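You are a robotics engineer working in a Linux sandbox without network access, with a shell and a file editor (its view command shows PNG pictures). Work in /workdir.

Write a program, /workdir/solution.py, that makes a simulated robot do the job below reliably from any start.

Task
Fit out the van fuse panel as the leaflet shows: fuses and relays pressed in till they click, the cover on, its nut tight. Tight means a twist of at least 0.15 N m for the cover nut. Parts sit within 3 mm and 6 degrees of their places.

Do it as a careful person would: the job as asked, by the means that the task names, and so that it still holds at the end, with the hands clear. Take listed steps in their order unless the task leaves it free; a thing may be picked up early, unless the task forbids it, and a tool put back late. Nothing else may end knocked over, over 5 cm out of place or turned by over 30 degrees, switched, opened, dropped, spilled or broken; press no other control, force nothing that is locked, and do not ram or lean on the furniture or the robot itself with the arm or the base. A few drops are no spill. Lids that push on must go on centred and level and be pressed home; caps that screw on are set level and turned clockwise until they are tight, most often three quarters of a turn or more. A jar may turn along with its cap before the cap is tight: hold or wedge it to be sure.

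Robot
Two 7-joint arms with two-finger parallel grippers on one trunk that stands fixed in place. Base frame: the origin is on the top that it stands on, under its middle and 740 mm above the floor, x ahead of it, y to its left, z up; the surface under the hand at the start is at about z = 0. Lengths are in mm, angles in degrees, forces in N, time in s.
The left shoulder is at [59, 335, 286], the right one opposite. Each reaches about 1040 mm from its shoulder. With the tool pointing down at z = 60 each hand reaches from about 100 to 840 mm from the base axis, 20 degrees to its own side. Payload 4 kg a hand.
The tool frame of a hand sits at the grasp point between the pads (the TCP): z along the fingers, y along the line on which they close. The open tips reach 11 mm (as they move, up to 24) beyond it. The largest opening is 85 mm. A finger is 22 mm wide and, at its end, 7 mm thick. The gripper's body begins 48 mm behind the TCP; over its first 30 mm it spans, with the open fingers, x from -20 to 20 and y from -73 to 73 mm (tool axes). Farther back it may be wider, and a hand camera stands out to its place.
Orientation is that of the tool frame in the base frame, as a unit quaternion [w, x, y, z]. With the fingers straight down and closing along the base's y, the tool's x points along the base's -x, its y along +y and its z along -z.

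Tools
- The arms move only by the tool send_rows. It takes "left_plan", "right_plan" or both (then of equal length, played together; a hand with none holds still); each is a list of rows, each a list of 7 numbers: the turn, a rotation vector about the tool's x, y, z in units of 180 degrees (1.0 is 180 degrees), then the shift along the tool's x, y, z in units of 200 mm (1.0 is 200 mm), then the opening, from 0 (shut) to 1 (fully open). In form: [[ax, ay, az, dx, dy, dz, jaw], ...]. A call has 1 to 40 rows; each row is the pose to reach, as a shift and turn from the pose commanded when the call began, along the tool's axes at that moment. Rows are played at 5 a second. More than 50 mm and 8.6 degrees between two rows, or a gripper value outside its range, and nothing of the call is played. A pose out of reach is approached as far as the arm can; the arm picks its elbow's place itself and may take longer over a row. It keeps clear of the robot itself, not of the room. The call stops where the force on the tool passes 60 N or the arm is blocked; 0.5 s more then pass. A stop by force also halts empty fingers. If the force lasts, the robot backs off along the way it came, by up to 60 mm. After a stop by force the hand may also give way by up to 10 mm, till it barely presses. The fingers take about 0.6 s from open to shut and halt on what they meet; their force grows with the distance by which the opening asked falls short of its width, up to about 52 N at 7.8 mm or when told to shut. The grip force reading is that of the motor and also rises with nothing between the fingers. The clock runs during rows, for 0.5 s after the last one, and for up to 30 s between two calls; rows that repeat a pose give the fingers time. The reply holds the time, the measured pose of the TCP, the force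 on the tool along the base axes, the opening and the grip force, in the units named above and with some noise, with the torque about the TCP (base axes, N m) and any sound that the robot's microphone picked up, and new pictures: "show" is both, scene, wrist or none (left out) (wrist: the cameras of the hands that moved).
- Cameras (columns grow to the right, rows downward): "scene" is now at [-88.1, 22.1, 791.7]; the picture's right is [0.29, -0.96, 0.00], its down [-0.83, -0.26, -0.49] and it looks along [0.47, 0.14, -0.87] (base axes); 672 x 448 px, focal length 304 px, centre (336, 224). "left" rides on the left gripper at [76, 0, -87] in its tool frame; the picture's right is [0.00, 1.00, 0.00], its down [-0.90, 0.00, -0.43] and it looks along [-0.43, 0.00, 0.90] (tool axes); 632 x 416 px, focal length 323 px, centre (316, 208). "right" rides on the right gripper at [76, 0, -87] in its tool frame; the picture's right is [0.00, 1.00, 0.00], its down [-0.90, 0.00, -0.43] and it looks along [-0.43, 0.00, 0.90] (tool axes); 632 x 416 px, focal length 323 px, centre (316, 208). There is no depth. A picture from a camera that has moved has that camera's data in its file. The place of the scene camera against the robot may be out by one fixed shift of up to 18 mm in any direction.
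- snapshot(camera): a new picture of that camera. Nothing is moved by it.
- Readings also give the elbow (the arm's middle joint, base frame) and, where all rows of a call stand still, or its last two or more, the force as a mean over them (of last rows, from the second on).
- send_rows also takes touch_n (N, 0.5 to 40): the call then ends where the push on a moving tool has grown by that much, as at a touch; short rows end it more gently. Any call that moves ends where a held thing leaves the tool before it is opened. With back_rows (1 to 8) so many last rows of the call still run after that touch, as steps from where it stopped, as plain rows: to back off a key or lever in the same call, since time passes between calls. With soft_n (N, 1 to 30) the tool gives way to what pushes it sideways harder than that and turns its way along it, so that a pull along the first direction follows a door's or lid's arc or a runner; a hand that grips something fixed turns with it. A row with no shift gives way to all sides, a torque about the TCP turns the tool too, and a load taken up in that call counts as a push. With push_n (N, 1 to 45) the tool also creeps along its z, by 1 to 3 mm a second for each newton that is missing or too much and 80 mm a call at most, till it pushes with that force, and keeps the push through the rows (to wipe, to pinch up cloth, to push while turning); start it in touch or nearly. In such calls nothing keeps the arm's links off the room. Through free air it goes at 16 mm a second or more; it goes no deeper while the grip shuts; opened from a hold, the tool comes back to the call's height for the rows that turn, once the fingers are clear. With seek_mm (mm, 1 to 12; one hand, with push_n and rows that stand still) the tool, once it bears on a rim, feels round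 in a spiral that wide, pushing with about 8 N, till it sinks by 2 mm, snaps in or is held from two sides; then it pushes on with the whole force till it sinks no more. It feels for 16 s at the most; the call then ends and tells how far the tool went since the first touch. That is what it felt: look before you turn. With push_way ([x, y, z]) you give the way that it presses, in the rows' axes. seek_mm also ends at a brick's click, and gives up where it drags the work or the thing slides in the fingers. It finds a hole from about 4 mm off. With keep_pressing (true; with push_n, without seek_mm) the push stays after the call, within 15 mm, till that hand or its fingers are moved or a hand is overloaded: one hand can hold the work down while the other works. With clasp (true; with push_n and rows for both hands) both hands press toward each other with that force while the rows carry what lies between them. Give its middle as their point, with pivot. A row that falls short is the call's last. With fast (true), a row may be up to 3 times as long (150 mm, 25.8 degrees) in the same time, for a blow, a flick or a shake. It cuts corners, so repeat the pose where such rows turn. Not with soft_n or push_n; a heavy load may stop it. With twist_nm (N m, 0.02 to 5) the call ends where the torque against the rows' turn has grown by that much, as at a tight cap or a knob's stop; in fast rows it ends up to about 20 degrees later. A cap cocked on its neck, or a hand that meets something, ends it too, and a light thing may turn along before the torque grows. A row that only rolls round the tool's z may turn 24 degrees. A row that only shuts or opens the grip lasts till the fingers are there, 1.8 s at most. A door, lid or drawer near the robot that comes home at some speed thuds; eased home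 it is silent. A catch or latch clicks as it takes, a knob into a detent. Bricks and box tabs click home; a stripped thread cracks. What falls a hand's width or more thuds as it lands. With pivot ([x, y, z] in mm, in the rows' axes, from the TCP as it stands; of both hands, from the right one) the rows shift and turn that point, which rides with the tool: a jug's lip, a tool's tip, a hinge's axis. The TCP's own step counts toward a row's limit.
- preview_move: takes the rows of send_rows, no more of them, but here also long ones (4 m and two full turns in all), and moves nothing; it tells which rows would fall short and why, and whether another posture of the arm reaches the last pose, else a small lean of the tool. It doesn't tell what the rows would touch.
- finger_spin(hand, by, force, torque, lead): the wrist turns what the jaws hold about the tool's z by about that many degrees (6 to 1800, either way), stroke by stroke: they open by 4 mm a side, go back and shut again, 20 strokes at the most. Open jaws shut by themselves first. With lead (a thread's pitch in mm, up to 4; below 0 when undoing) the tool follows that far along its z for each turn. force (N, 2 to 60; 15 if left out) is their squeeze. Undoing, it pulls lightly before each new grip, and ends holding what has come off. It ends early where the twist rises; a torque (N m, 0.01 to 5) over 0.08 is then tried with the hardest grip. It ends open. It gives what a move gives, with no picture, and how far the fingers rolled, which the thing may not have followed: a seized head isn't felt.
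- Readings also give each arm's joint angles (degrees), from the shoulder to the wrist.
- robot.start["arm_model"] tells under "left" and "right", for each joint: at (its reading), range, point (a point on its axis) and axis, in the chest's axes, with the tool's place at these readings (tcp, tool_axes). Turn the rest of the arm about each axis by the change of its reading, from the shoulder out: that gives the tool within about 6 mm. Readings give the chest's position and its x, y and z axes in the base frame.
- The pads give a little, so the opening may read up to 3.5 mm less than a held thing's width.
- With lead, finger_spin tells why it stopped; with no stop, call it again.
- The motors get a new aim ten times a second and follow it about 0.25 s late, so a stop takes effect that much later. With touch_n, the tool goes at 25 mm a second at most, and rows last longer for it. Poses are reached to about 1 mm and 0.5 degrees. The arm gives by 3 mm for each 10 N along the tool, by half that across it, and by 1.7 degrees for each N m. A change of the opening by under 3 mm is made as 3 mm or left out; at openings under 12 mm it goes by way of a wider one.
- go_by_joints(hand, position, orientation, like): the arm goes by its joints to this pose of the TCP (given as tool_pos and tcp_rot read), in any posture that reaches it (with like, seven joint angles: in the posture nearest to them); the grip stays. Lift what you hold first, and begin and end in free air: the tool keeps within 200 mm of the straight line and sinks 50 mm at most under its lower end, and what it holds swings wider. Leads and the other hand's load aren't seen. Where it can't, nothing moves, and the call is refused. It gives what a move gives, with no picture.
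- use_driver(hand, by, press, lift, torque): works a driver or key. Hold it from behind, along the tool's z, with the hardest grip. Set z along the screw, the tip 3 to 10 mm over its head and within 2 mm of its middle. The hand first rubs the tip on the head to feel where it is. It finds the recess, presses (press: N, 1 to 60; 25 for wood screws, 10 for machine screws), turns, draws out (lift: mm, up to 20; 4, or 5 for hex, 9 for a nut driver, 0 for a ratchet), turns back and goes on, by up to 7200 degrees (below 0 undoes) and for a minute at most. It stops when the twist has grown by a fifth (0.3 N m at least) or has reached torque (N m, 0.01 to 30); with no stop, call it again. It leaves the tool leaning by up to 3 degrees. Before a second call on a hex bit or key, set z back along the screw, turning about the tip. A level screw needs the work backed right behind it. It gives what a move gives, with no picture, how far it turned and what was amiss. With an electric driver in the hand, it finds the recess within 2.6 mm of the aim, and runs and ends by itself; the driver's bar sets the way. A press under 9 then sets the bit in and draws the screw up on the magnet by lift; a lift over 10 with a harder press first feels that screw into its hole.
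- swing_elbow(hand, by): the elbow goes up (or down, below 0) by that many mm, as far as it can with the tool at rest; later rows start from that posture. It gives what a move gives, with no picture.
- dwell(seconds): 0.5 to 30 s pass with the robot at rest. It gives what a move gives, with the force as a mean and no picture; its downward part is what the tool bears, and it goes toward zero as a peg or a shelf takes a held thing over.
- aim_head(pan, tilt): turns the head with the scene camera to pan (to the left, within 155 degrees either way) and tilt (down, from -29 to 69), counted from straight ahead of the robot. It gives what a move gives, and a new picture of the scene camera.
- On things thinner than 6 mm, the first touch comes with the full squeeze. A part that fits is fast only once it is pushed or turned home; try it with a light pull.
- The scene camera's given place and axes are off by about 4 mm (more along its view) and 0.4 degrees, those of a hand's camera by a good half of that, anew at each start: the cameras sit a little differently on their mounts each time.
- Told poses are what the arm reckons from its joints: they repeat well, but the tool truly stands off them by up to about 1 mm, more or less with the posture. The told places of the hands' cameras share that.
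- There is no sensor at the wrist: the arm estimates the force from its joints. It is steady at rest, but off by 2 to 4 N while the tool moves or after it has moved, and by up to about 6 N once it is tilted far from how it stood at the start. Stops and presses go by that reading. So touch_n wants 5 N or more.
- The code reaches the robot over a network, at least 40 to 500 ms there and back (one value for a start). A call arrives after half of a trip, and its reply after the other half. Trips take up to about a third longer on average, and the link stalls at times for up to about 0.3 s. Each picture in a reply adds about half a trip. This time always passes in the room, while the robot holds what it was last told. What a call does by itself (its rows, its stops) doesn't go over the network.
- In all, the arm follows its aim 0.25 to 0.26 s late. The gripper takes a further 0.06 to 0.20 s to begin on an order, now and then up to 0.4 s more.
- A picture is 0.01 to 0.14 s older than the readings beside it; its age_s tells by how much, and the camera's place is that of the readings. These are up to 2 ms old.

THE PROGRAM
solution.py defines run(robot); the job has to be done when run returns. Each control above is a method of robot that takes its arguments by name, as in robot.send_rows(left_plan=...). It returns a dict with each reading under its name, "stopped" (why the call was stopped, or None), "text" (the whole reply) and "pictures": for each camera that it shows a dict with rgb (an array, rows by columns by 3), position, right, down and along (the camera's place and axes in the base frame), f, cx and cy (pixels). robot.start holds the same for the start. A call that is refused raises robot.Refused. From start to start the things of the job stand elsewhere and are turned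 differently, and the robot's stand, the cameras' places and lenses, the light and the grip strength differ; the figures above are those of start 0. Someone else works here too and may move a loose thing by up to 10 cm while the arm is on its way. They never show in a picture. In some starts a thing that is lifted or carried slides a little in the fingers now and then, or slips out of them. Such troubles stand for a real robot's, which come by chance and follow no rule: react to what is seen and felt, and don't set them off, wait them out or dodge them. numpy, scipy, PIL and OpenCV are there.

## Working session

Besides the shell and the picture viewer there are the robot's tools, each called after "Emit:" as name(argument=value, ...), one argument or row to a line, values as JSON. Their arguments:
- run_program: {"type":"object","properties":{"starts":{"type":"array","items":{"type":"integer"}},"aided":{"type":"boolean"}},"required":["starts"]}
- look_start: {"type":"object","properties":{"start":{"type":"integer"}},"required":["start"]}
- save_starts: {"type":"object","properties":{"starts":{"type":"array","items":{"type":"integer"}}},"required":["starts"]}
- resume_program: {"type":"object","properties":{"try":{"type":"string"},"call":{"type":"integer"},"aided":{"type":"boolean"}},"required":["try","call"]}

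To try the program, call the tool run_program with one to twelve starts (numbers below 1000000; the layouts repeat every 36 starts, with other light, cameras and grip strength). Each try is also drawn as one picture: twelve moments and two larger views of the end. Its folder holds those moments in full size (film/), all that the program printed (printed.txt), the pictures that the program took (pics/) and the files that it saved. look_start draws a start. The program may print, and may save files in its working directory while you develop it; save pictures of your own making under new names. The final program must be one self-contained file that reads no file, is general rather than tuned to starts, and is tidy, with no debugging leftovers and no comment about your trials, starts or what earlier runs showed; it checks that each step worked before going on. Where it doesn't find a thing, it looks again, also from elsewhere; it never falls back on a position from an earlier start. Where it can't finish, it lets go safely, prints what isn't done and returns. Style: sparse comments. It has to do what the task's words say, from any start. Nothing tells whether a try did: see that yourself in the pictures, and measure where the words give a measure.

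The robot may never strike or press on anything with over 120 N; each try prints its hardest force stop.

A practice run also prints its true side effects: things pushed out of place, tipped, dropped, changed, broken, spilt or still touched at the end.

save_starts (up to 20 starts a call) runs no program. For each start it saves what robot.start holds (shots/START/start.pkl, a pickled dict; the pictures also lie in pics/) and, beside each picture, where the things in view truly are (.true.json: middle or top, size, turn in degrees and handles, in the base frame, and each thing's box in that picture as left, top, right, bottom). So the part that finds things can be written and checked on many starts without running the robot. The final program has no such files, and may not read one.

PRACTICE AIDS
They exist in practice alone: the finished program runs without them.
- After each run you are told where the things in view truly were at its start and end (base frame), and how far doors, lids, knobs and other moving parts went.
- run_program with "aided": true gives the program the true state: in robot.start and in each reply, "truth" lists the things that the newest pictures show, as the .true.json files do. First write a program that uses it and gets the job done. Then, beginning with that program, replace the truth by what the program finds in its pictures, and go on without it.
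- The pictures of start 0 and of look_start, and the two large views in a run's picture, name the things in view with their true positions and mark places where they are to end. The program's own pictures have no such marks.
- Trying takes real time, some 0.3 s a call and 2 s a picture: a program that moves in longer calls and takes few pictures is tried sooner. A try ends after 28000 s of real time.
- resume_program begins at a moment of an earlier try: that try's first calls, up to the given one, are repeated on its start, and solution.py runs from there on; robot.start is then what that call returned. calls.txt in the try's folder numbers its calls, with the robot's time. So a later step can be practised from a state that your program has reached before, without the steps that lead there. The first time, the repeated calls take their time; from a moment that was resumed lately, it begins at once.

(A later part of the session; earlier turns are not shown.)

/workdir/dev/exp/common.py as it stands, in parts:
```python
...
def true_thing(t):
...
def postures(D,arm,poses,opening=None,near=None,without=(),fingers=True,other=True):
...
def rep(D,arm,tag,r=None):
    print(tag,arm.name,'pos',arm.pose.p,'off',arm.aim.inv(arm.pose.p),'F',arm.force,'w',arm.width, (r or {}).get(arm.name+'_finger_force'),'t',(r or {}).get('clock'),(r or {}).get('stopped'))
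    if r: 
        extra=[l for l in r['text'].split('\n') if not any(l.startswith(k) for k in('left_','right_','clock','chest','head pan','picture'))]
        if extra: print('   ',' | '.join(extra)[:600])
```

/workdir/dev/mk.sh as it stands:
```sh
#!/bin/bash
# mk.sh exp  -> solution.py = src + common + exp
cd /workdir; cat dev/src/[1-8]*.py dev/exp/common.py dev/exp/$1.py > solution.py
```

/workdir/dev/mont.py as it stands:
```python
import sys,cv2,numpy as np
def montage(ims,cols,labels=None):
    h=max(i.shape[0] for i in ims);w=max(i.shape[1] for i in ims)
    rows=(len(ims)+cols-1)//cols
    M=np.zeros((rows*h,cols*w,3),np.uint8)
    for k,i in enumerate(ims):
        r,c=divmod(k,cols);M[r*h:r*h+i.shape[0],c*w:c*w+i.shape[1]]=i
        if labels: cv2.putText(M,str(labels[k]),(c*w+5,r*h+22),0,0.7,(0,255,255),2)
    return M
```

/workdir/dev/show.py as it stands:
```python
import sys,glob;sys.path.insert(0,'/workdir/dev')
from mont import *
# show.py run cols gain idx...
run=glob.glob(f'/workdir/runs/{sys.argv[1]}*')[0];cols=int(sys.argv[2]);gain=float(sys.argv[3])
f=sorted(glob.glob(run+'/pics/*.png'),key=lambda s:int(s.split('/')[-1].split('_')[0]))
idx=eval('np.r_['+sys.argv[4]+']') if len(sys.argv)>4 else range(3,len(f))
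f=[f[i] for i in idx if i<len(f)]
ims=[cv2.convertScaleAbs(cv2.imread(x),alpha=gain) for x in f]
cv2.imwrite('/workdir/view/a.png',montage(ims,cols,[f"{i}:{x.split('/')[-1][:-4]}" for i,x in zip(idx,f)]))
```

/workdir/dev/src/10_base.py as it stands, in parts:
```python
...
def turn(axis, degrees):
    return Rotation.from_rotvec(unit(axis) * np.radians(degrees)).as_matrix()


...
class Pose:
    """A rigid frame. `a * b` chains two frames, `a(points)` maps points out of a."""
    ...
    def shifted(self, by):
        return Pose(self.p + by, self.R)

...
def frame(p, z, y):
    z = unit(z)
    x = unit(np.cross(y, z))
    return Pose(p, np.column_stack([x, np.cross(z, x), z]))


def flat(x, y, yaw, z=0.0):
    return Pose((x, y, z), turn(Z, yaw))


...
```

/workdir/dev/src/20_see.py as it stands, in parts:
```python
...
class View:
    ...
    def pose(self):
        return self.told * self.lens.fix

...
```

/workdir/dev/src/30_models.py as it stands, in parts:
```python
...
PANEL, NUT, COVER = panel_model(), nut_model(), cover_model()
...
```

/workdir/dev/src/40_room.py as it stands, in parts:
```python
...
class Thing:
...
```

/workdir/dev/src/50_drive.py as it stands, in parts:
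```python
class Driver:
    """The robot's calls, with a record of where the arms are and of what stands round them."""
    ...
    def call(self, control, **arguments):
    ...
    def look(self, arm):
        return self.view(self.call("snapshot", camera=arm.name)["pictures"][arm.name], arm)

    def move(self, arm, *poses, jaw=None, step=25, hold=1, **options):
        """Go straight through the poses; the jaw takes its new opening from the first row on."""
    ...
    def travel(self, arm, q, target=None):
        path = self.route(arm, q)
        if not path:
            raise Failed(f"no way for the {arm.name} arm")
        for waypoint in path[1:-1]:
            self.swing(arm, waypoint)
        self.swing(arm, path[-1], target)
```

```bash
cd /workdir; cat runs/010_start3/printed.txt | cut -c1-220 | head -40; cat runs/010_start3/calls.txt | cut -c1-150; python3 dev/show.py 010 3 1.4 3:18
```

```text
[ 12.9   43.74 -55.6  109.85  46.22  52.22 148.96] 64.75008522338592
hover left pos [328.2  22.6  94.7] off [-0.21 -0.21  0.3 ] F [-0.7  0.1  0.7] w 42.0 0.1 t 11.3 None
    left joints allow a turn about the tool's z of: [40.0, -360.0]
down left pos [327.7  23.   24.9] off [ 0.38 -0.45  0.1 ] F [-0.7  1.7  0.3] w 42.0 0.0 t 13.4 None
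    left joints allow a turn about the tool's z of: [40.0, -360.0]
shut left pos [328.   22.9  25.2] off [ 0.14 -0.24 -0.2 ] F [-0.7  1.7  0.8] w 28.7 55.8 t 14.9 None
    left joints allow a turn about the tool's z of: [40.0, -360.0]
up left pos [328.1  22.9  95.1] off [ 0.1  -0.15 -0.1 ] F [ 0.5  0.3 -0.5] w 28.7 55.7 t 16.7 None
    left joints allow a turn about the tool's z of: [40.0, -360.0]
(array([-37.8 ,  93.46, -85.73, 137.9 , 121.89,  22.13, 151.76]), np.float64(149.59064447597882)) (array([-24.81,  42.71, -94.1 , 114.69,  42.54,  54.84,  95.63]), np.float64(56.14696385697394))
(array([-37.8 ,  93.46, -85.73, 137.9 , 121.89,  22.13, 151.76]), np.float64(149.59064447597882)) (array([-88.87, -39.95, -83.17, 114.79, -60.07,  82.97,  23.8 ]), np.float64(137.26794462881165))
(array([-32.53,  86.82, -93.66, 136.58, 108.03,  33.08, 153.34]), np.float64(128.9049082992197)) (array([-36.72,  43.55, -94.53, 122.41,  39.05,  40.65, 105.03]), np.float64(61.549750036482266))
(array([-32.53,  86.82, -93.66, 136.58, 108.03,  33.08, 153.34]), np.float64(128.9049082992197)) (array([-98.01, -28.12, -94.62, 122.51, -62.13,  73.52,  32.88]), np.float64(140.71732565326636))
(array([-25.46,  65.78, -90.91, 130.47,  87.58,  32.06, 156.45]), np.float64(84.79508494620497)) (array([ -42.75,   73.45, -108.61,  131.84,   67.57,   47.22,   86.92]), np.float64(93.5270212131359))
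(array([-25.46,  65.78, -90.91, 130.47,  87.58,  32.06, 156.45]), np.float64(84.79508494620497)) (array([-33.95,  21.83, -50.42, 132.16, -53.41,  34.39,  32.59]), np.float64(166.69274742539554))
in right pos [329.4 -45.  175.3] off [ 0.6   0.21 -0.07] F [ 0.5 -0.4  2.2] w 19.6 0.0 t 28.6 None
    right joints allow a turn about the tool's z of: [360.0, -100.0]
in left pos [329.9 -11.2 171. ] off [ 0.37 -0.1  -0.52] F [-1.7  1.4 -0.7] w 28.7 55.5 t 28.6 None
    right joints allow a turn about the tool's z of: [360.0, -100.0]
shut right pos [329.4 -44.9 175.4] off [ 0.6   0.35 -0.07] F [0.2 1.5 3. ] w 8.8 55.8 t 30.2 None
    right joints allow a turn about the tool's z of: [360.0, -100.0]
shut left pos [329.9 -11.4 170.9] off [ 0.3  -0.1  -0.31] F [-1.7  0.7 -0.8] w 28.7 55.8 t 30.2 None
    right joints allow a turn about the tool's z of: [360.0, -100.0]
open right pos [329.5 -45.  175.3] off [ 0.5   0.21 -0.07] F [0.4 1.  2.3] w 8.8 56.0 t 31.9 None
    left joints allow a turn about the tool's z of: [20.0, -360.0]
open left pos [329.8 -11.3 170.8] off [ 0.44 -0.2  -0.31] F [-1.8  1.3 -0.4] w 41.7 0.1 t 31.9 None
    left joints allow a turn about the tool's z of: [20.0, -360.0]
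0 (array([ -81.08,  -19.34, -126.04,  132.18,  154.77,  -38.93,  153.62]), np.float64(183.88595865221686))
180 (array([  3.7 ,  46.68, -88.24, 131.78,  55.67,  61.72,  54.15]), np.float64(96.96704551741057))
above right pos [194.9 -98.2  87.2] off [ 0.1 -0.2  0.3] F [0.1 0.3 0.7] w 8.8 56.4 t 44.9 None
    right joints allow a turn about the tool's z of: [360.0, -150.0]
S [195.  -98.   65.5] [[-1. -0.  0.]
 [-0.  1.  0.]
 [ 0.  0. -1.]]
1 1.4 s send_rows
2 2.9 s send_rows
3 6.4 s go_by_joints
4 9.5 s go_by_joints
5 11.3 s send_rows
6 11.5 s snapshot
7 13.4 s send_rows
8 13.5 s snapshot
9 14.9 s send_rows
10 16.7 s send_rows
11 16.9 s snapshot
12 21.0 s go_by_joints
13 21.1 s snapshot
14 23.2 s send_rows
15 26.1 s go_by_joints
16 26.2 s snapshot
17 26.4 s snapshot
18 28.6 s send_rows
19 28.7 s snapshot
20 29.1 s snapshot
21 30.2 s send_rows
22 30.4 s snapshot
23 30.6 s snapshot
24 30.8 s snapshot
25 31.9 s send_rows
26 32.0 s snapshot
27 33.6 s send_rows
28 33.7 s snapshot
29 33.9 s snapshot
30 35.6 s send_rows
31 38.7 s go_by_joints
32 40.7 s go_by_joints
33 42.0 s go_by_joints
34 43.0 s go_by_joints
35 43.1 s snapshot
36 44.9 s send_rows
37 45.0 s snapshot
```

View /workdir/view/a.png

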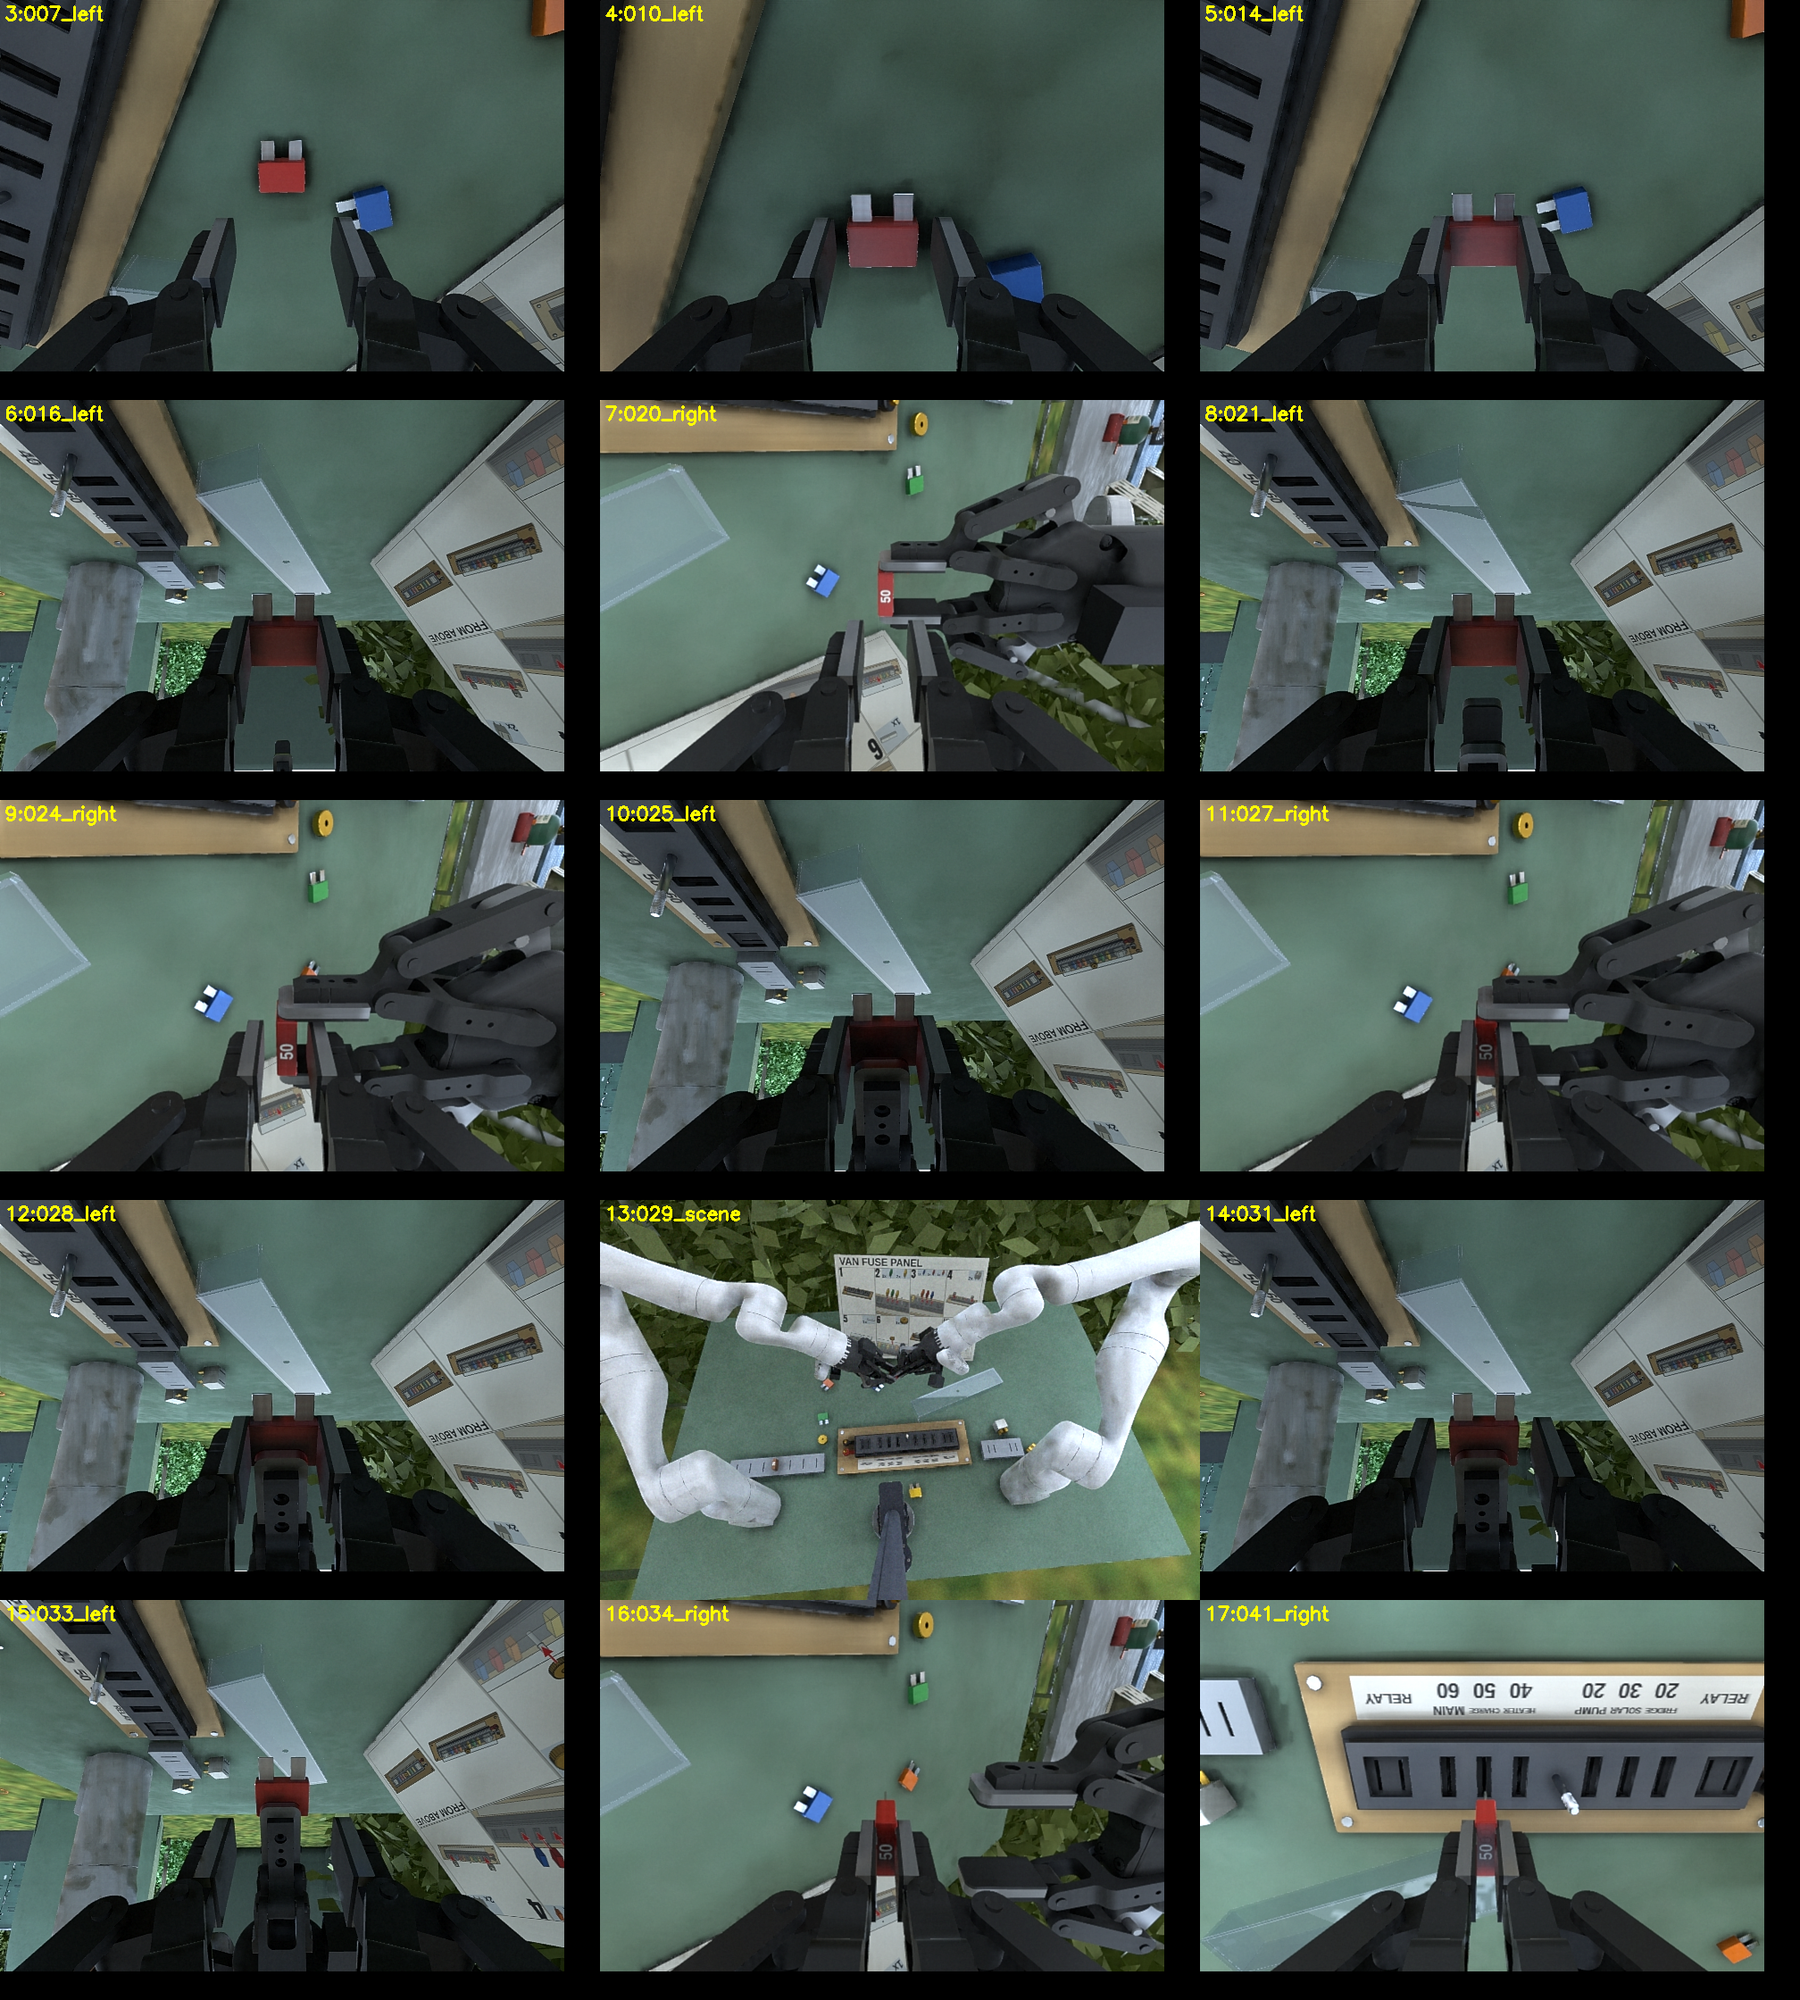

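```bash
cd /workdir; cat > dev/exp/e2.py <<'EOF'
def run(robot):
    D=Driver(robot); L,R=D.arms
    S=Pose((195,-98,65.5),np.diag([-1,1,-1])); R.jaw=0; R.aim=S.shifted(Z*22)
    def tr(r):
        for t in r.get('truth',[]):
            if 'red' in t['name']: print('   ',t)
    for off in ((0,3,0),(0,2,0),(0,1.2,0),(0,-1.2,0),(0,-2,0),(3,0,0),(2,0,0),(1,0,0),(-1,0,0),(-2,0,0),(-3,0,0),(0,0,0)):
        P=S.shifted(off)
        D.move(R,P.shifted(Z*32),step=15); D.move(R,P.shifted(Z*20),step=15)
        r=D.move(R,P.shifted(Z*-1),step=2,touch_n=6,hold=0); print(off,'height',R.pose.p-S.p,R.force,r['stopped'] and r['stopped'][:40], [l for l in r['text'].split('\n') if 'sound' in l or 'click' in l])
        if any(off): r=D.move(R,P.shifted(Z*20),step=15)
    D.look(R)
    for f in (10,20,30,40):
        r=D.move(R,hold=7,push_n=f); rep(D,R,'push %d'%f,r); R.aim=R.pose; print(r['right_mean force'] if 'right_mean force' in r else '')
    print(r['text'])
    r=D.call('snapshot',camera='right'); tr(r)
    r=D.move(R,jaw=14,hold=3); rep(D,R,'open',r)
    r=D.move(R,R.pose.shifted(Z*50)); r=D.call('snapshot',camera='right'); tr(r)
EOF
dev/mk.sh e2
```

```text
(no output)
```

Emit:
resume_program(
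  try="010_start3",
  call=37,
  aided=true,
)

```text
start 3: the program ran to its end; ended at 119 s after 56 calls; force stops 0; side effects: none; picture: runs/011_start3/film.png
truly, at the start (base frame, mm): fuse cover middle [336.0, -214.0, 18.0], turned 110.0 degrees; green fuse middle [293.0, 184.0, 5.0], turned -173.0 degrees; yellow fuse middle [69.0, -61.0, 5.0], turned 3.0 degrees; orange fuse middle [407.0, 178.0, 5.0], turned 135.0 degrees; red fuse middle [326.0, 27.0, 5.0], turned 119.0 degrees; blue fuse middle [392.0, 24.0, 5.0], turned -134.0 degrees; plug-in relay middle [221.0, -321.0, 14.0], turned -167.0 degrees; cover nut middle [227.0, 182.0, 7.0], turned -46.0 degrees; leaflet middle [581.0, -92.0, 133.0], turned -97.0 degrees; brown fuse middle [160.0, 300.0, 20.0], turned -90.0 degrees; relay holder middle [160.0, -310.0, 8.0], turned -90.0 degrees; fuse holder middle [160.0, 300.0, 8.0], turned -90.0 degrees
truly, at the end (base frame, mm): fuse cover middle [336.0, -214.0, 18.0], turned 110.0 degrees; green fuse middle [293.0, 184.0, 5.0], turned -173.0 degrees; yellow fuse middle [69.0, -61.0, 5.0], turned 3.0 degrees; orange fuse middle [407.0, 178.0, 5.0], turned 135.0 degrees; red fuse middle [195.0, -98.0, 34.0], turned 90.0 degrees; blue fuse middle [392.0, 24.0, 5.0], turned -134.0 degrees; plug-in relay middle [221.0, -321.0, 14.0], turned -167.0 degrees; cover nut middle [227.0, 182.0, 7.0], turned -46.0 degrees; relay holder middle [160.0, -310.0, 8.0], turned -90.0 degrees; brown fuse middle [160.0, 300.0, 20.0], turned -90.0 degrees; fuse holder middle [160.0, 300.0, 8.0], turned -90.0 degrees; leaflet middle [581.0, -92.0, 133.0], turned -97.0 degrees
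in row 7 (right hand): the force []
(-1, 0, 0) height [-1.5  0.2  7.3] [0.9 1.6 0. ] stopped in row 9 (right hand): the force []
(-2, 0, 0) height [-2.   0.4  7.1] [0.9 2.4 0.8] stopped in row 10 (right hand): the forc []
(-3, 0, 0) height [-3.4 -0.4 13. ] [-0.2  1.4  2. ] stopped in row 7 (right hand): the force []
(0, 0, 0) height [-0.6  0.3  8.6] [0.  1.1 0.7] stopped in row 8 (right hand): the force []
push 10 right pos [194.5 -97.7  71.2] off [0.5 0.3 2.9] F [-0.8 -0.1 11. ] w 8.8 56.0 t 108.3 None
    right joints allow a turn about the tool's z of: [360.0, -140.0]
[-0.94, 0.12, 8.08]
push 20 right pos [194.4 -97.6  65.7] off [0.08 0.1  5.5 ] F [-1.2 -1.4 17.6] w 8.8 55.8 t 110.5 None
    right joints allow a turn about the tool's z of: [360.0, -140.0] | heard: snap
[-1.3, -1.04, 15.68]
push 30 right pos [194.5 -97.5  65.6] off [-0.1  0.1  0.1] F [-0.8 -3.2 30.3] w 8.8 55.8 t 112.8 None
    right joints allow a turn about the tool's z of: [360.0, -140.0]
[-0.94, -3.17, 29.6]
push 40 right pos [194.4 -97.5  65.5] off [0.1 0.  0.1] F [-0.8 -4.7 39.4] w 8.8 55.6 t 115.0 None
    right joints allow a turn about the tool's z of: [360.0, -140.0]
[-0.76, -4.52, 38.72]
clock: 115.0
left_tool_pos: [330.1, 330.0, 259.9]
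left_tcp_rot: [-0.001, 0.002, 1.0, 0.0]
left_wrist_force: [-0.3, -0.7, -0.5]
left_mean force: [-0.12, -0.85, -0.5]
left_torque: [0.06, 0.04, -0.12]
left_width: 41.7
left_finger_force: 0.0
left_joint angles: [-69.3, 37.7, -107.6, 116.0, 36.3, 79.7, 130.1]
left_elbow: [137.0, 571.0, 622.0]
right_tool_pos: [194.4, -97.5, 65.5]
right_tcp_rot: [-0.002, 0.0, 1.0, 0.0]
right_wrist_force: [-0.8, -4.7, 39.4]
right_mean force: [-0.76, -4.52, 38.72]
right_torque: [0.04, 0.11, -0.04]
right_width: 8.8
right_finger_force: 55.6
right_joint angles: [12.5, 46.5, -70.4, 136.1, 66.0, 48.2, 48.6]
right_elbow: [356.0, -274.0, 579.8]
right joints allow a turn about the tool's z of: [360.0, -140.0]
chest position: [-0.0, 0.1, 285.9]
chest axes: [[1.0, 0.0, 0.0002], [0.0, 1.0, -0.0001], [-0.0002, 0.0001, 1.0]]
head pan, tilt: [-4.9, 62.2]
    {'name': 'red fuse', 'centre': [195.0, -98.0, 34.0], 'size': [9.0, 29.0, 34.0], 'yaw': 90.0, 'tilt': 0, 'foot_top_z': [17.0, 51.0]}
open right pos [194.3 -97.6  65.5] off [ 0.1 -0.1  0. ] F [0.9 1.1 1.2] w 13.6 0.0 t 117.3 None
    right joints allow a turn about the tool's z of: [360.0, -140.0]
    {'name': 'red fuse', 'centre': [195.0, -98.0, 34.0], 'size': [9.0, 29.0, 34.0], 'yaw': 90.0, 'tilt': 0, 'foot_top_z': [17.0, 51.0]}
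```

```bash
cd /workdir; head -13 runs/011_start3/printed.txt | cut -c1-200; python3 dev/show.py 011 2 1.4 0:10
```

```text
(0, 3, 0) height [-0.1  3.3 13.2] [0.7 0.9 1.2] stopped in row 6 (right hand): the force []
(0, 2, 0) height [-0.4  1.7 12.1] [-0.2  0.2  0.4] stopped in row 6 (right hand): the force []
(0, 1.2, 0) height [ 0.   1.4 12.6] [ 1.   1.  -0.4] stopped in row 7 (right hand): the force []
(0, -1.2, 0) height [ 0.4 -1.2 12.9] [0.1 0.4 1.5] stopped in row 7 (right hand): the force []
(0, -2, 0) height [ 0.2 -1.7 13. ] [0.9 1.  1.4] stopped in row 6 (right hand): the force []
(3, 0, 0) height [ 2.8  0.1 17. ] [0.7 0.7 1.7] stopped in row 4 (right hand): the force []
(2, 0, 0) height [ 1.2  0.7 12.9] [0.  0.5 2.5] stopped in row 6 (right hand): the force []
(1, 0, 0) height [ 0.6 -0.5 12.9] [1.4 0.6 0.9] stopped in row 7 (right hand): the force []
(-1, 0, 0) height [-1.5  0.2  7.3] [0.9 1.6 0. ] stopped in row 9 (right hand): the force []
(-2, 0, 0) height [-2.   0.4  7.1] [0.9 2.4 0.8] stopped in row 10 (right hand): the forc []
(-3, 0, 0) height [-3.4 -0.4 13. ] [-0.2  1.4  2. ] stopped in row 7 (right hand): the force []
(0, 0, 0) height [-0.6  0.3  8.6] [0.  1.1 0.7] stopped in row 8 (right hand): the force []
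push 10 right pos [194.5 -97.7  71.2] off [0.5 0.3 2.9] F [-0.8 -0.1 11. ] w 8.8 56.0 t 108.3 None
```

View /workdir/view/a.png

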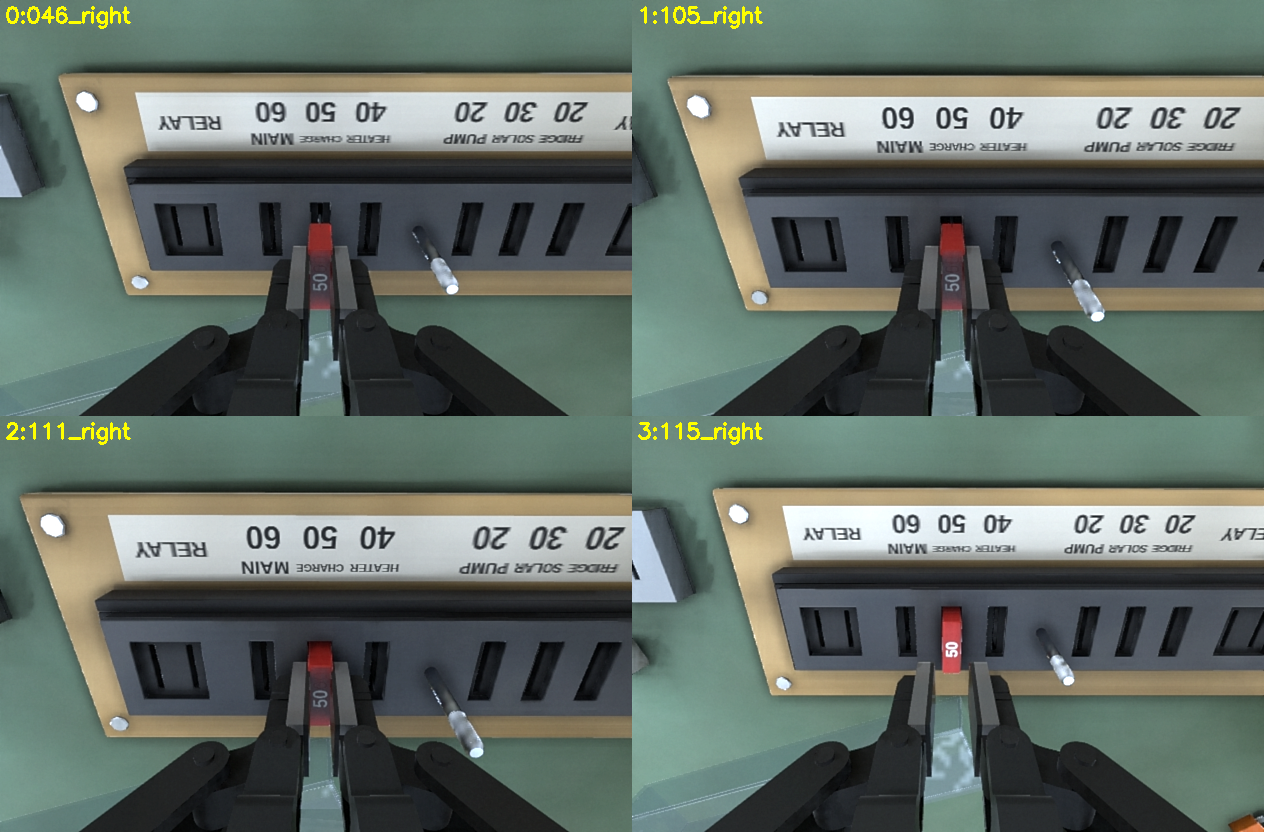

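```bash
cd /workdir; cat > dev/exp/e3.py <<'EOF'
def run(robot):
    D=Driver(robot); L,R=D.arms
    S=Pose((193.8,-98,65.5),np.diag([-1,1,-1])); R.jaw=0; R.aim=S.shifted(Z*22)
    def tr():
        r=D.call('snapshot',camera='right')
        for t in r.get('truth',[]):
            if 'red' in t['name']: print('   ',t['centre'],t['yaw'],t['tilt'],R.pose.p)
    offs=((0,1.6,0),(1.6,0,0),(-1.6,-1.6,0),(0,-2.5,0),(2.5,1.5,0),(-1.5,1.5,0))
    for k,off in enumerate(offs):
        P=S.shifted(off)
        D.move(R,P.shifted(Z*32),step=15); r0=D.move(R,P.shifted(Z*19),step=15)
        r=D.move(R,hold=4,push_n=8 if k<len(offs)-1 else 35,seek_mm=4); print(off,'height',R.pose.p-S.p,R.force,r['clock']-r0['clock'],r['stopped']); rep(D,R,'',r)
        R.aim=R.pose
        if k<len(offs)-1: r=D.move(R,R.pose.shifted(Z*16),step=5); rep(D,R,'out',r)
        tr()
    r=D.move(R,jaw=14,hold=3); rep(D,R,'open',r)
    r=D.move(R,R.pose.shifted(Z*50)); tr()
EOF
dev/mk.sh e3
```

```text
(no output)
```

Emit:
resume_program(
  try="010_start3",
  call=37,
  aided=true,
)

```text
start 3: the program ran to its end; ended at 111 s after 32 calls; force stops 0; side effects: none; picture: runs/012_start3/film.png
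truly, at the start (base frame, mm): fuse cover middle [336.0, -214.0, 18.0], turned 110.0 degrees; green fuse middle [293.0, 184.0, 5.0], turned -173.0 degrees; yellow fuse middle [69.0, -61.0, 5.0], turned 3.0 degrees; orange fuse middle [407.0, 178.0, 5.0], turned 135.0 degrees; red fuse middle [326.0, 27.0, 5.0], turned 119.0 degrees; blue fuse middle [392.0, 24.0, 5.0], turned -134.0 degrees; plug-in relay middle [221.0, -321.0, 14.0], turned -167.0 degrees; cover nut middle [227.0, 182.0, 7.0], turned -46.0 degrees; leaflet middle [581.0, -92.0, 133.0], turned -97.0 degrees; brown fuse middle [160.0, 300.0, 20.0], turned -90.0 degrees; relay holder middle [160.0, -310.0, 8.0], turned -90.0 degrees; fuse holder middle [160.0, 300.0, 8.0], turned -90.0 degrees
truly, at the end (base frame, mm): fuse cover middle [336.0, -214.0, 18.0], turned 110.0 degrees; green fuse middle [293.0, 184.0, 5.0], turned -173.0 degrees; yellow fuse middle [69.0, -61.0, 5.0], turned 3.0 degrees; orange fuse middle [407.0, 178.0, 5.0], turned 135.0 degrees; red fuse middle [195.0, -98.0, 34.0], turned 90.0 degrees; blue fuse middle [392.0, 24.0, 5.0], turned -134.0 degrees; plug-in relay middle [221.0, -321.0, 14.0], turned -167.0 degrees; cover nut middle [227.0, 182.0, 7.0], turned -46.0 degrees; relay holder middle [160.0, -310.0, 8.0], turned -90.0 degrees; brown fuse middle [160.0, 300.0, 20.0], turned -90.0 degrees; fuse holder middle [160.0, 300.0, 8.0], turned -90.0 degrees; leaflet middle [581.0, -92.0, 133.0], turned -97.0 degrees
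s [193.5 -98.1  70.9] off [0. 0. 0.] F [1.4 0.1 2.6] w 8.8 55.7 t 89.5 stopped in row 5 (right hand): it sank and bears again, or is held from two sides; the commanded pose is now the measured one
    right joints allow a turn about the tool's z of: [360.0, -140.0] | the right tool went since the first touch: [-0.7, 2.3, -7.6] | stopped in row 5 (right hand): it sank and bears again, or is held from two sides; the commanded pose is now the measured one
out right pos [193.1 -98.1  86.9] off [0.4 0.  0. ] F [ 0.6 -0.4 -0.7] w 8.8 55.9 t 91.2 None
    right joints allow a turn about the tool's z of: [360.0, -140.0]
    [194.0, -98.0, 55.0] 90.0 1 [193.1 -98.1  86.9]
(2.5, 1.5, 0) height [-0.4  1.1  5.1] [0.7 1.1 2.4] 5.900000000000006 stopped in row 5 (right hand): it sank and bears again, or is held from two sides; the commanded pose is now the measured one
 right pos [193.4 -96.9  70.6] off [0. 0. 0.] F [0.7 1.1 2.4] w 8.8 55.3 t 99.5 stopped in row 5 (right hand): it sank and bears again, or is held from two sides; the commanded pose is now the measured one
    right joints allow a turn about the tool's z of: [360.0, -140.0] | the right tool went since the first touch: [-2.7, -0.3, -7.5] | stopped in row 5 (right hand): it sank and bears again, or is held from two sides; the commanded pose is now the measured one
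out right pos [192.9 -97.   86.6] off [ 0.5 -0.1  0. ] F [ 0.1  0.9 -0.8] w 8.8 55.8 t 101.2 None
    right joints allow a turn about the tool's z of: [360.0, -140.0]
    [194.0, -98.0, 55.0] 90.0 2 [192.9 -97.   86.6]
(-1.5, 1.5, 0) height [-0.3  0.7  0. ] [0.1 0.1 2. ] 3.9000000000000057 stopped in row 5 (right hand): it sank and bears again, or is held from two sides; the commanded pose is now the measured one
 right pos [193.5 -97.3  65.5] off [0. 0. 0.] F [0.1 0.1 2. ] w 8.8 55.7 t 107.4 stopped in row 5 (right hand): it sank and bears again, or is held from two sides; the commanded pose is now the measured one
    right joints allow a turn about the tool's z of: [360.0, -140.0] | the right tool went since the first touch: [0.8, -1.1, -11.9] | heard: snap | stopped in row 5 (right hand): it sank and bears again, or is held from two sides; the commanded pose is now the measured one
    [195.0, -98.0, 34.0] 90.0 1 [193.5 -97.3  65.5]
open right pos [193.5 -97.3  65.5] off [0. 0. 0.] F [-0.1  0.   1.3] w 13.6 0.0 t 109.3 None
    right joints allow a turn about the tool's z of: [360.0, -140.0]
    [195.0, -98.0, 34.0] 90.0 0 [193.  -97.1 115.4]
```

```bash
cd /workdir; cat runs/012_start3/printed.txt | cut -c1-400
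```

```text
(0, 1.6, 0) height [0.6 0.9 5.8] [ 0.8 -0.3  1.2] 3.299999999999997 stopped in row 5 (right hand): it sank and bears again, or is held from two sides; the commanded pose is now the measured one
 right pos [194.4 -97.1  71.3] off [0. 0. 0.] F [ 0.8 -0.3  1.2] w 8.8 55.4 t 50.5 stopped in row 5 (right hand): it sank and bears again, or is held from two sides; the commanded pose is now the measured one
    right joints allow a turn about the tool's z of: [360.0, -140.0] | the right tool went since the first touch: [-0.1, -0.3, -5.9] | stopped in row 5 (right hand): it sank and bears again, or is held from two sides; the commanded pose is now the measured one
out right pos [194.1 -97.2  87.5] off [ 0.3 -0.1 -0.2] F [ 0.7  0.6 -1.5] w 8.8 55.6 t 52.1 None
    right joints allow a turn about the tool's z of: [360.0, -150.0]
    [195.0, -98.0, 56.0] 90.0 1 [194.1 -97.2  87.5]
(1.6, 0, 0) height [-1.  -0.4  5.6] [1.2 0.4 1.1] 5.299999999999997 stopped in row 5 (right hand): it sank and bears again, or is held from two sides; the commanded pose is now the measured one
 right pos [192.8 -98.4  71.1] off [0. 0. 0.] F [1.2 0.4 1.1] w 8.8 55.6 t 59.8 stopped in row 5 (right hand): it sank and bears again, or is held from two sides; the commanded pose is now the measured one
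    right joints allow a turn about the tool's z of: [360.0, -140.0] | the right tool went since the first touch: [-2.2, -0.8, -7.4] | stopped in row 5 (right hand): it sank and bears again, or is held from two sides; the commanded pose is now the measured one
out right pos [192.8 -98.   87.1] off [0.  0.4 0. ] F [ 1.   0.1 -1.6] w 8.8 56.0 t 61.5 None
    right joints allow a turn about the tool's z of: [360.0, -150.0]
    [194.0, -98.0, 55.0] 90.0 1 [192.8 -98.   87.1]
(-1.6, -1.6, 0) height [-1.1 -0.2  2.3] [0.1 1.2 0.7] 17.300000000000004 stopped in row 5 (right hand): it sank and bears again, or is held from two sides; the commanded pose is now the measured one
 right pos [192.7 -98.2  67.8] off [0. 0. 0.] F [0.1 1.2 0.7] w 8.8 55.8 t 81.2 stopped in row 5 (right hand): it sank and bears again, or is held from two sides; the commanded pose is now the measured one
    right joints allow a turn about the tool's z of: [360.0, -140.0] | the right tool went since the first touch: [0.0, -0.2, -7.2] | stopped in row 5 (right hand): it sank and bears again, or is held from two sides; the commanded pose is now the measured one
out right pos [192.6 -98.8  83.8] off [ 0.1  -0.6  -0.01] F [ 0.   0.4 -1.9] w 8.8 56.0 t 82.9 None
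    right joints allow a turn about the tool's z of: [360.0, -140.0]
    [194.0, -99.0, 52.0] 90.0 2 [192.6 -98.8  83.8]
(0, -2.5, 0) height [-0.3 -0.1  5.4] [1.4 0.1 2.6] 4.299999999999997 stopped in row 5 (right hand): it sank and bears again, or is held from two sides; the commanded pose is now the measured one
 right pos [193.5 -98.1  70.9] off [0. 0. 0.] F [1.4 0.1 2.6] w 8.8 55.7 t 89.5 stopped in row 5 (right hand): it sank and bears again, or is held from two sides; the commanded pose is now the measured one
    right joints allow a turn about the tool's z of: [360.0, -140.0] | the right tool went since the first touch: [-0.7, 2.3, -7.6] | stopped in row 5 (right hand): it sank and bears again, or is held from two sides; the commanded pose is now the measured one
out right pos [193.1 -98.1  86.9] off [0.4 0.  0. ] F [ 0.6 -0.4 -0.7] w 8.8 55.9 t 91.2 None
    right joints allow a turn about the tool's z of: [360.0, -140.0]
    [194.0, -98.0, 55.0] 90.0 1 [193.1 -98.1  86.9]
(2.5, 1.5, 0) height [-0.4  1.1  5.1] [0.7 1.1 2.4] 5.900000000000006 stopped in row 5 (right hand): it sank and bears again, or is held from two sides; the commanded pose is now the measured one
 right pos [193.4 -96.9  70.6] off [0. 0. 0.] F [0.7 1.1 2.4] w 8.8 55.3 t 99.5 stopped in row 5 (right hand): it sank and bears again, or is held from two sides; the commanded pose is now the measured one
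    right joints allow a turn about the tool's z of: [360.0, -140.0] | the right tool went since the first touch: [-2.7, -0.3, -7.5] | stopped in row 5 (right hand): it sank and bears again, or is held from two sides; the commanded pose is now the measured one
out right pos [192.9 -97.   86.6] off [ 0.5 -0.1  0. ] F [ 0.1  0.9 -0.8] w 8.8 55.8 t 101.2 None
    right joints allow a turn about the tool's z of: [360.0, -140.0]
    [194.0, -98.0, 55.0] 90.0 2 [192.9 -97.   86.6]
(-1.5, 1.5, 0) height [-0.3  0.7  0. ] [0.1 0.1 2. ] 3.9000000000000057 stopped in row 5 (right hand): it sank and bears again, or is held from two sides; the commanded pose is now the measured one
 right pos [193.5 -97.3  65.5] off [0. 0. 0.] F [0.1 0.1 2. ] w 8.8 55.7 t 107.4 stopped in row 5 (right hand): it sank and bears again, or is held from two sides; the commanded pose is now the measured one
    right joints allow a turn about the tool's z of: [360.0, -140.0] | the right tool went since the first touch: [0.8, -1.1, -11.9] | heard: snap | stopped in row 5 (right hand): it sank and bears again, or is held from two sides; the commanded pose is now the measured one
    [195.0, -98.0, 34.0] 90.0 1 [193.5 -97.3  65.5]
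open right pos [193.5 -97.3  65.5] off [0. 0. 0.] F [-0.1  0.   1.3] w 13.6 0.0 t 109.3 None
    right joints allow a turn about the tool's z of: [360.0, -140.0]
    [195.0, -98.0, 34.0] 90.0 0 [193.  -97.1 115.4]
```

```bash
cd /workdir; cat > dev/exp/e4.py <<'EOF'
def run(robot):
    D=Driver(robot); L,R=D.arms
    D.things=[true_thing(t) for t in robot.start["truth"]]
    panel=Thing("panel",PANEL,flat(195,-50,-90)); D.things.append(panel)
    get=lambda n:[t for t in D.things if t.name==n][0]
    def tr(arm,n):
        r=D.call('snapshot',camera=arm.name)
        for t in r.get('truth',[]):
            if n in t['name'] and 'holder' not in t['name']: print('   ',t['name'],t['centre'],t['yaw'],t['tilt'],arm.pose.p)
    def best(arm,options,opening=None):
        res=[(postures(D,arm,ps,opening),ps) for ps in options]
        res=[(q[1],k,q[0],ps) for k,(q,ps) in enumerate(res) if q]
        return min(res)[1:]
    for a in D.arms: D.move(a,a.aim.shifted(Z*60)); 
    q=postures(D,L,[frame((330,330,260),-Z,Y)]); D.travel(L,q[0])
    cover=get("cover")
    grips=[frame((0,0,36+2),-Z,s*Y) for s in (1,-1)]
    k,q,(hover,G)=best(R,[[(cover.pose*g).shifted(Z*90),cover.pose*g] for g in grips]); g=grips[k]
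    D.travel(R,q,hover); D.move(R,jaw=72,hold=3); D.look(R)
    r=D.move(R,G,step=15); D.look(R)
    r=D.move(R,jaw=53,hold=4); rep(D,R,'shut',r)
    r=D.move(R,hover,step=15); rep(D,R,'up',r); tr(R,'fuse cover')
    R.held=(cover,g.inv)
    k,q,(hover,S)=best(R,[[(panel.pose*flat(0,0,y,26)*g).shifted(Z*85),panel.pose*flat(0,0,y,26)*g] for y in (0,180)])
    D.travel(R,q,hover); tr(R,'fuse cover')
    r=D.move(R,S.shifted(Z*23),step=10,hold=2); rep(D,R,'above',r); tr(R,'fuse cover')
    r=D.move(R,hold=4,push_n=10,seek_mm=4); rep(D,R,'seek',r); print(R.pose.p-S.p); tr(R,'fuse cover')
    r=D.move(R,hold=6,push_n=20); rep(D,R,'push',r); print(R.pose.p-S.p); R.aim=R.pose
    r=D.move(R,jaw=72,hold=3); R.held=None; cover.pose=panel.pose*flat(0,0,0,26)
    r=D.move(R,hover,step=15); tr(R,'fuse cover')
    q=postures(D,R,[frame((330,-330,260),-Z,Y)]); D.travel(R,q[0])
    nut=get("nut")
    grips=[frame((0,0,26),-Z,turn(Z,a)@Y) for a in range(0,360,45)]
    k,q,(hover,G)=best(L,[[(nut.pose*g).shifted(Z*70),nut.pose*g] for g in grips],40); g=grips[k]
    D.travel(L,q,hover); D.move(L,jaw=40,hold=3); D.look(L)
    r=D.move(L,G,step=15); r=D.move(L,jaw=0,hold=0); rep(D,L,'shut',r)
    r=D.move(L,hover,step=15); tr(L,'nut'); L.held=(nut,g.inv)
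    k,q,(hover,S)=best(L,[[(panel.pose*flat(0,0,y,62)*g).shifted(Z*70),panel.pose*flat(0,0,y,62)*g] for y in range(0,360,30)],30)
    D.travel(L,q,hover); tr(L,'nut')
    r=D.move(L,S.shifted(Z*21),step=10,hold=2); rep(D,L,'above',r); tr(L,'nut'); print(S.p,S.R)
EOF
dev/mk.sh e4
```

```text
(no output)
```

Emit:
run_program(
  starts=[3],
  aided=true,
)

```text
start 3: the program crashed; ended at 59 s after 23 calls; force stops 0; side effects: none; picture: runs/013_start3/film.png
truly, at the start (base frame, mm): fuse cover middle [336.0, -214.0, 18.0], turned 110.0 degrees; green fuse middle [293.0, 184.0, 5.0], turned -173.0 degrees; yellow fuse middle [69.0, -61.0, 5.0], turned 3.0 degrees; orange fuse middle [407.0, 178.0, 5.0], turned 135.0 degrees; red fuse middle [326.0, 27.0, 5.0], turned 119.0 degrees; blue fuse middle [392.0, 24.0, 5.0], turned -134.0 degrees; plug-in relay middle [221.0, -321.0, 14.0], turned -167.0 degrees; cover nut middle [227.0, 182.0, 7.0], turned -46.0 degrees; leaflet middle [581.0, -92.0, 133.0], turned -97.0 degrees; brown fuse middle [160.0, 300.0, 20.0], turned -90.0 degrees; relay holder middle [160.0, -310.0, 8.0], turned -90.0 degrees; fuse holder middle [160.0, 300.0, 8.0], turned -90.0 degrees
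truly, at the end (base frame, mm): fuse cover middle [195.0, -51.0, 44.0], turned 90.0 degrees; green fuse middle [293.0, 184.0, 5.0], turned -173.0 degrees; yellow fuse middle [69.0, -61.0, 5.0], turned 3.0 degrees; orange fuse middle [407.0, 178.0, 5.0], turned 135.0 degrees; red fuse middle [326.0, 27.0, 5.0], turned 119.0 degrees; blue fuse middle [392.0, 24.0, 5.0], turned -134.0 degrees; plug-in relay middle [144.0, -396.0, 14.0], turned 36.0 degrees; plug-in relay middle [221.0, -321.0, 14.0], turned -167.0 degrees; cover nut middle [227.0, 182.0, 7.0], turned -46.0 degrees; brown fuse middle [160.0, 300.0, 20.0], turned -90.0 degrees; relay holder middle [160.0, -310.0, 8.0], turned -90.0 degrees; fuse holder middle [160.0, 300.0, 8.0], turned -90.0 degrees; leaflet middle [581.0, -92.0, 133.0], turned -97.0 degrees
shut right pos [ 336.1 -214.1   37.9] off [-0.13  0.06  0.1 ] F [0.9 1.8 0.5] w 56.4 16.4 t 17.4 None
    right joints allow a turn about the tool's z of: [340.0, -160.0]
up right pos [ 335.5 -214.1  128. ] off [ 0.08 -0.5   0.  ] F [-0.1  0.9 -2.7] w 56.4 16.4 t 19.5 None
    right joints allow a turn about the tool's z of: [350.0, -180.0]
    fuse cover [335.0, -214.0, 108.0] 110.0 0 [ 335.5 -214.1  128. ]
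    fuse cover [195.0, -50.0, 129.0] 90.0 0 [195.2 -50.1 148.5]
above right pos [195.2 -50.3  86.5] off [-0.3  0.2  0.5] F [0.5 1.1 0.4] w 56.4 15.8 t 27.1 None
    right joints allow a turn about the tool's z of: [260.0, -220.0]
    fuse cover [195.0, -50.0, 67.0] 90.0 0 [195.2 -50.3  86.5]
seek right pos [194.7 -49.6  57.8] off [ 0.4 -0.3 29.2] F [ 0.3 -1.5  8. ] w 56.4 16.0 t 46.2 None
    right joints allow a turn about the tool's z of: [260.0, -220.0] | the right tool went since the first touch: [-0.3, 0.8, -6.1]
[-0.3  0.4 -6.2]
    fuse cover [195.0, -51.0, 44.0] 90.0 0 [194.7 -49.6  57.8]
push right pos [194.8 -49.3  54.8] off [ 0.7 -0.2 32.2] F [ 1.1 -0.4 16.7] w 56.4 16.3 t 48.5 None
    right joints allow a turn about the tool's z of: [260.0, -220.0]
[-0.2  0.7 -9.2]
    fuse cover [195.0, -51.0, 44.0] 90.0 0 [194.2 -50.4 142.3]
Traceback (most recent call last):
  File "solution.py", line 765, in run
    k,q,(hover,G)=best(L,[[(nut.pose*g).shifted(Z*70),nut.pose*g] for g in grips],40); g=grips[k]
                  ~~~~^^^^^^^^^^^^^^^^^^^^^^^^^^^^^^^^^^^^^^^^^^^^^^^^^^^^^^^^^^^^^^^
  File "solution.py", line 744, in best
    return min(res)[1:]
           ~~~^^^^^
ValueError: min() iterable argument is empty
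```

```bash
cd /workdir; cat runs/013_start3/printed.txt | cut -c1-400; tail -3 runs/013_start3/calls.txt; python3 dev/show.py 013 3 1.4 3:18
```

```text
shut right pos [ 336.1 -214.1   37.9] off [-0.13  0.06  0.1 ] F [0.9 1.8 0.5] w 56.4 16.4 t 17.4 None
    right joints allow a turn about the tool's z of: [340.0, -160.0]
up right pos [ 335.5 -214.1  128. ] off [ 0.08 -0.5   0.  ] F [-0.1  0.9 -2.7] w 56.4 16.4 t 19.5 None
    right joints allow a turn about the tool's z of: [350.0, -180.0]
    fuse cover [335.0, -214.0, 108.0] 110.0 0 [ 335.5 -214.1  128. ]
    fuse cover [195.0, -50.0, 129.0] 90.0 0 [195.2 -50.1 148.5]
above right pos [195.2 -50.3  86.5] off [-0.3  0.2  0.5] F [0.5 1.1 0.4] w 56.4 15.8 t 27.1 None
    right joints allow a turn about the tool's z of: [260.0, -220.0]
    fuse cover [195.0, -50.0, 67.0] 90.0 0 [195.2 -50.3  86.5]
seek right pos [194.7 -49.6  57.8] off [ 0.4 -0.3 29.2] F [ 0.3 -1.5  8. ] w 56.4 16.0 t 46.2 None
    right joints allow a turn about the tool's z of: [260.0, -220.0] | the right tool went since the first touch: [-0.3, 0.8, -6.1]
[-0.3  0.4 -6.2]
    fuse cover [195.0, -51.0, 44.0] 90.0 0 [194.7 -49.6  57.8]
push right pos [194.8 -49.3  54.8] off [ 0.7 -0.2 32.2] F [ 1.1 -0.4 16.7] w 56.4 16.3 t 48.5 None
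    right joints allow a turn about the tool's z of: [260.0, -220.0]
[-0.2  0.7 -9.2]
    fuse cover [195.0, -51.0, 44.0] 90.0 0 [194.2 -50.4 142.3]
Traceback (most recent call last):
  File "solution.py", line 765, in run
    k,q,(hover,G)=best(L,[[(nut.pose*g).shifted(Z*70),nut.pose*g] for g in grips],40); g=grips[k]
                  ~~~~^^^^^^^^^^^^^^^^^^^^^^^^^^^^^^^^^^^^^^^^^^^^^^^^^^^^^^^^^^^^^^^
  File "solution.py", line 744, in best
    return min(res)[1:]
           ~~~^^^^^
ValueError: min() iterable argument is empty
21 53.0 s send_rows
22 53.1 s snapshot
23 58.6 s go_by_joints
```

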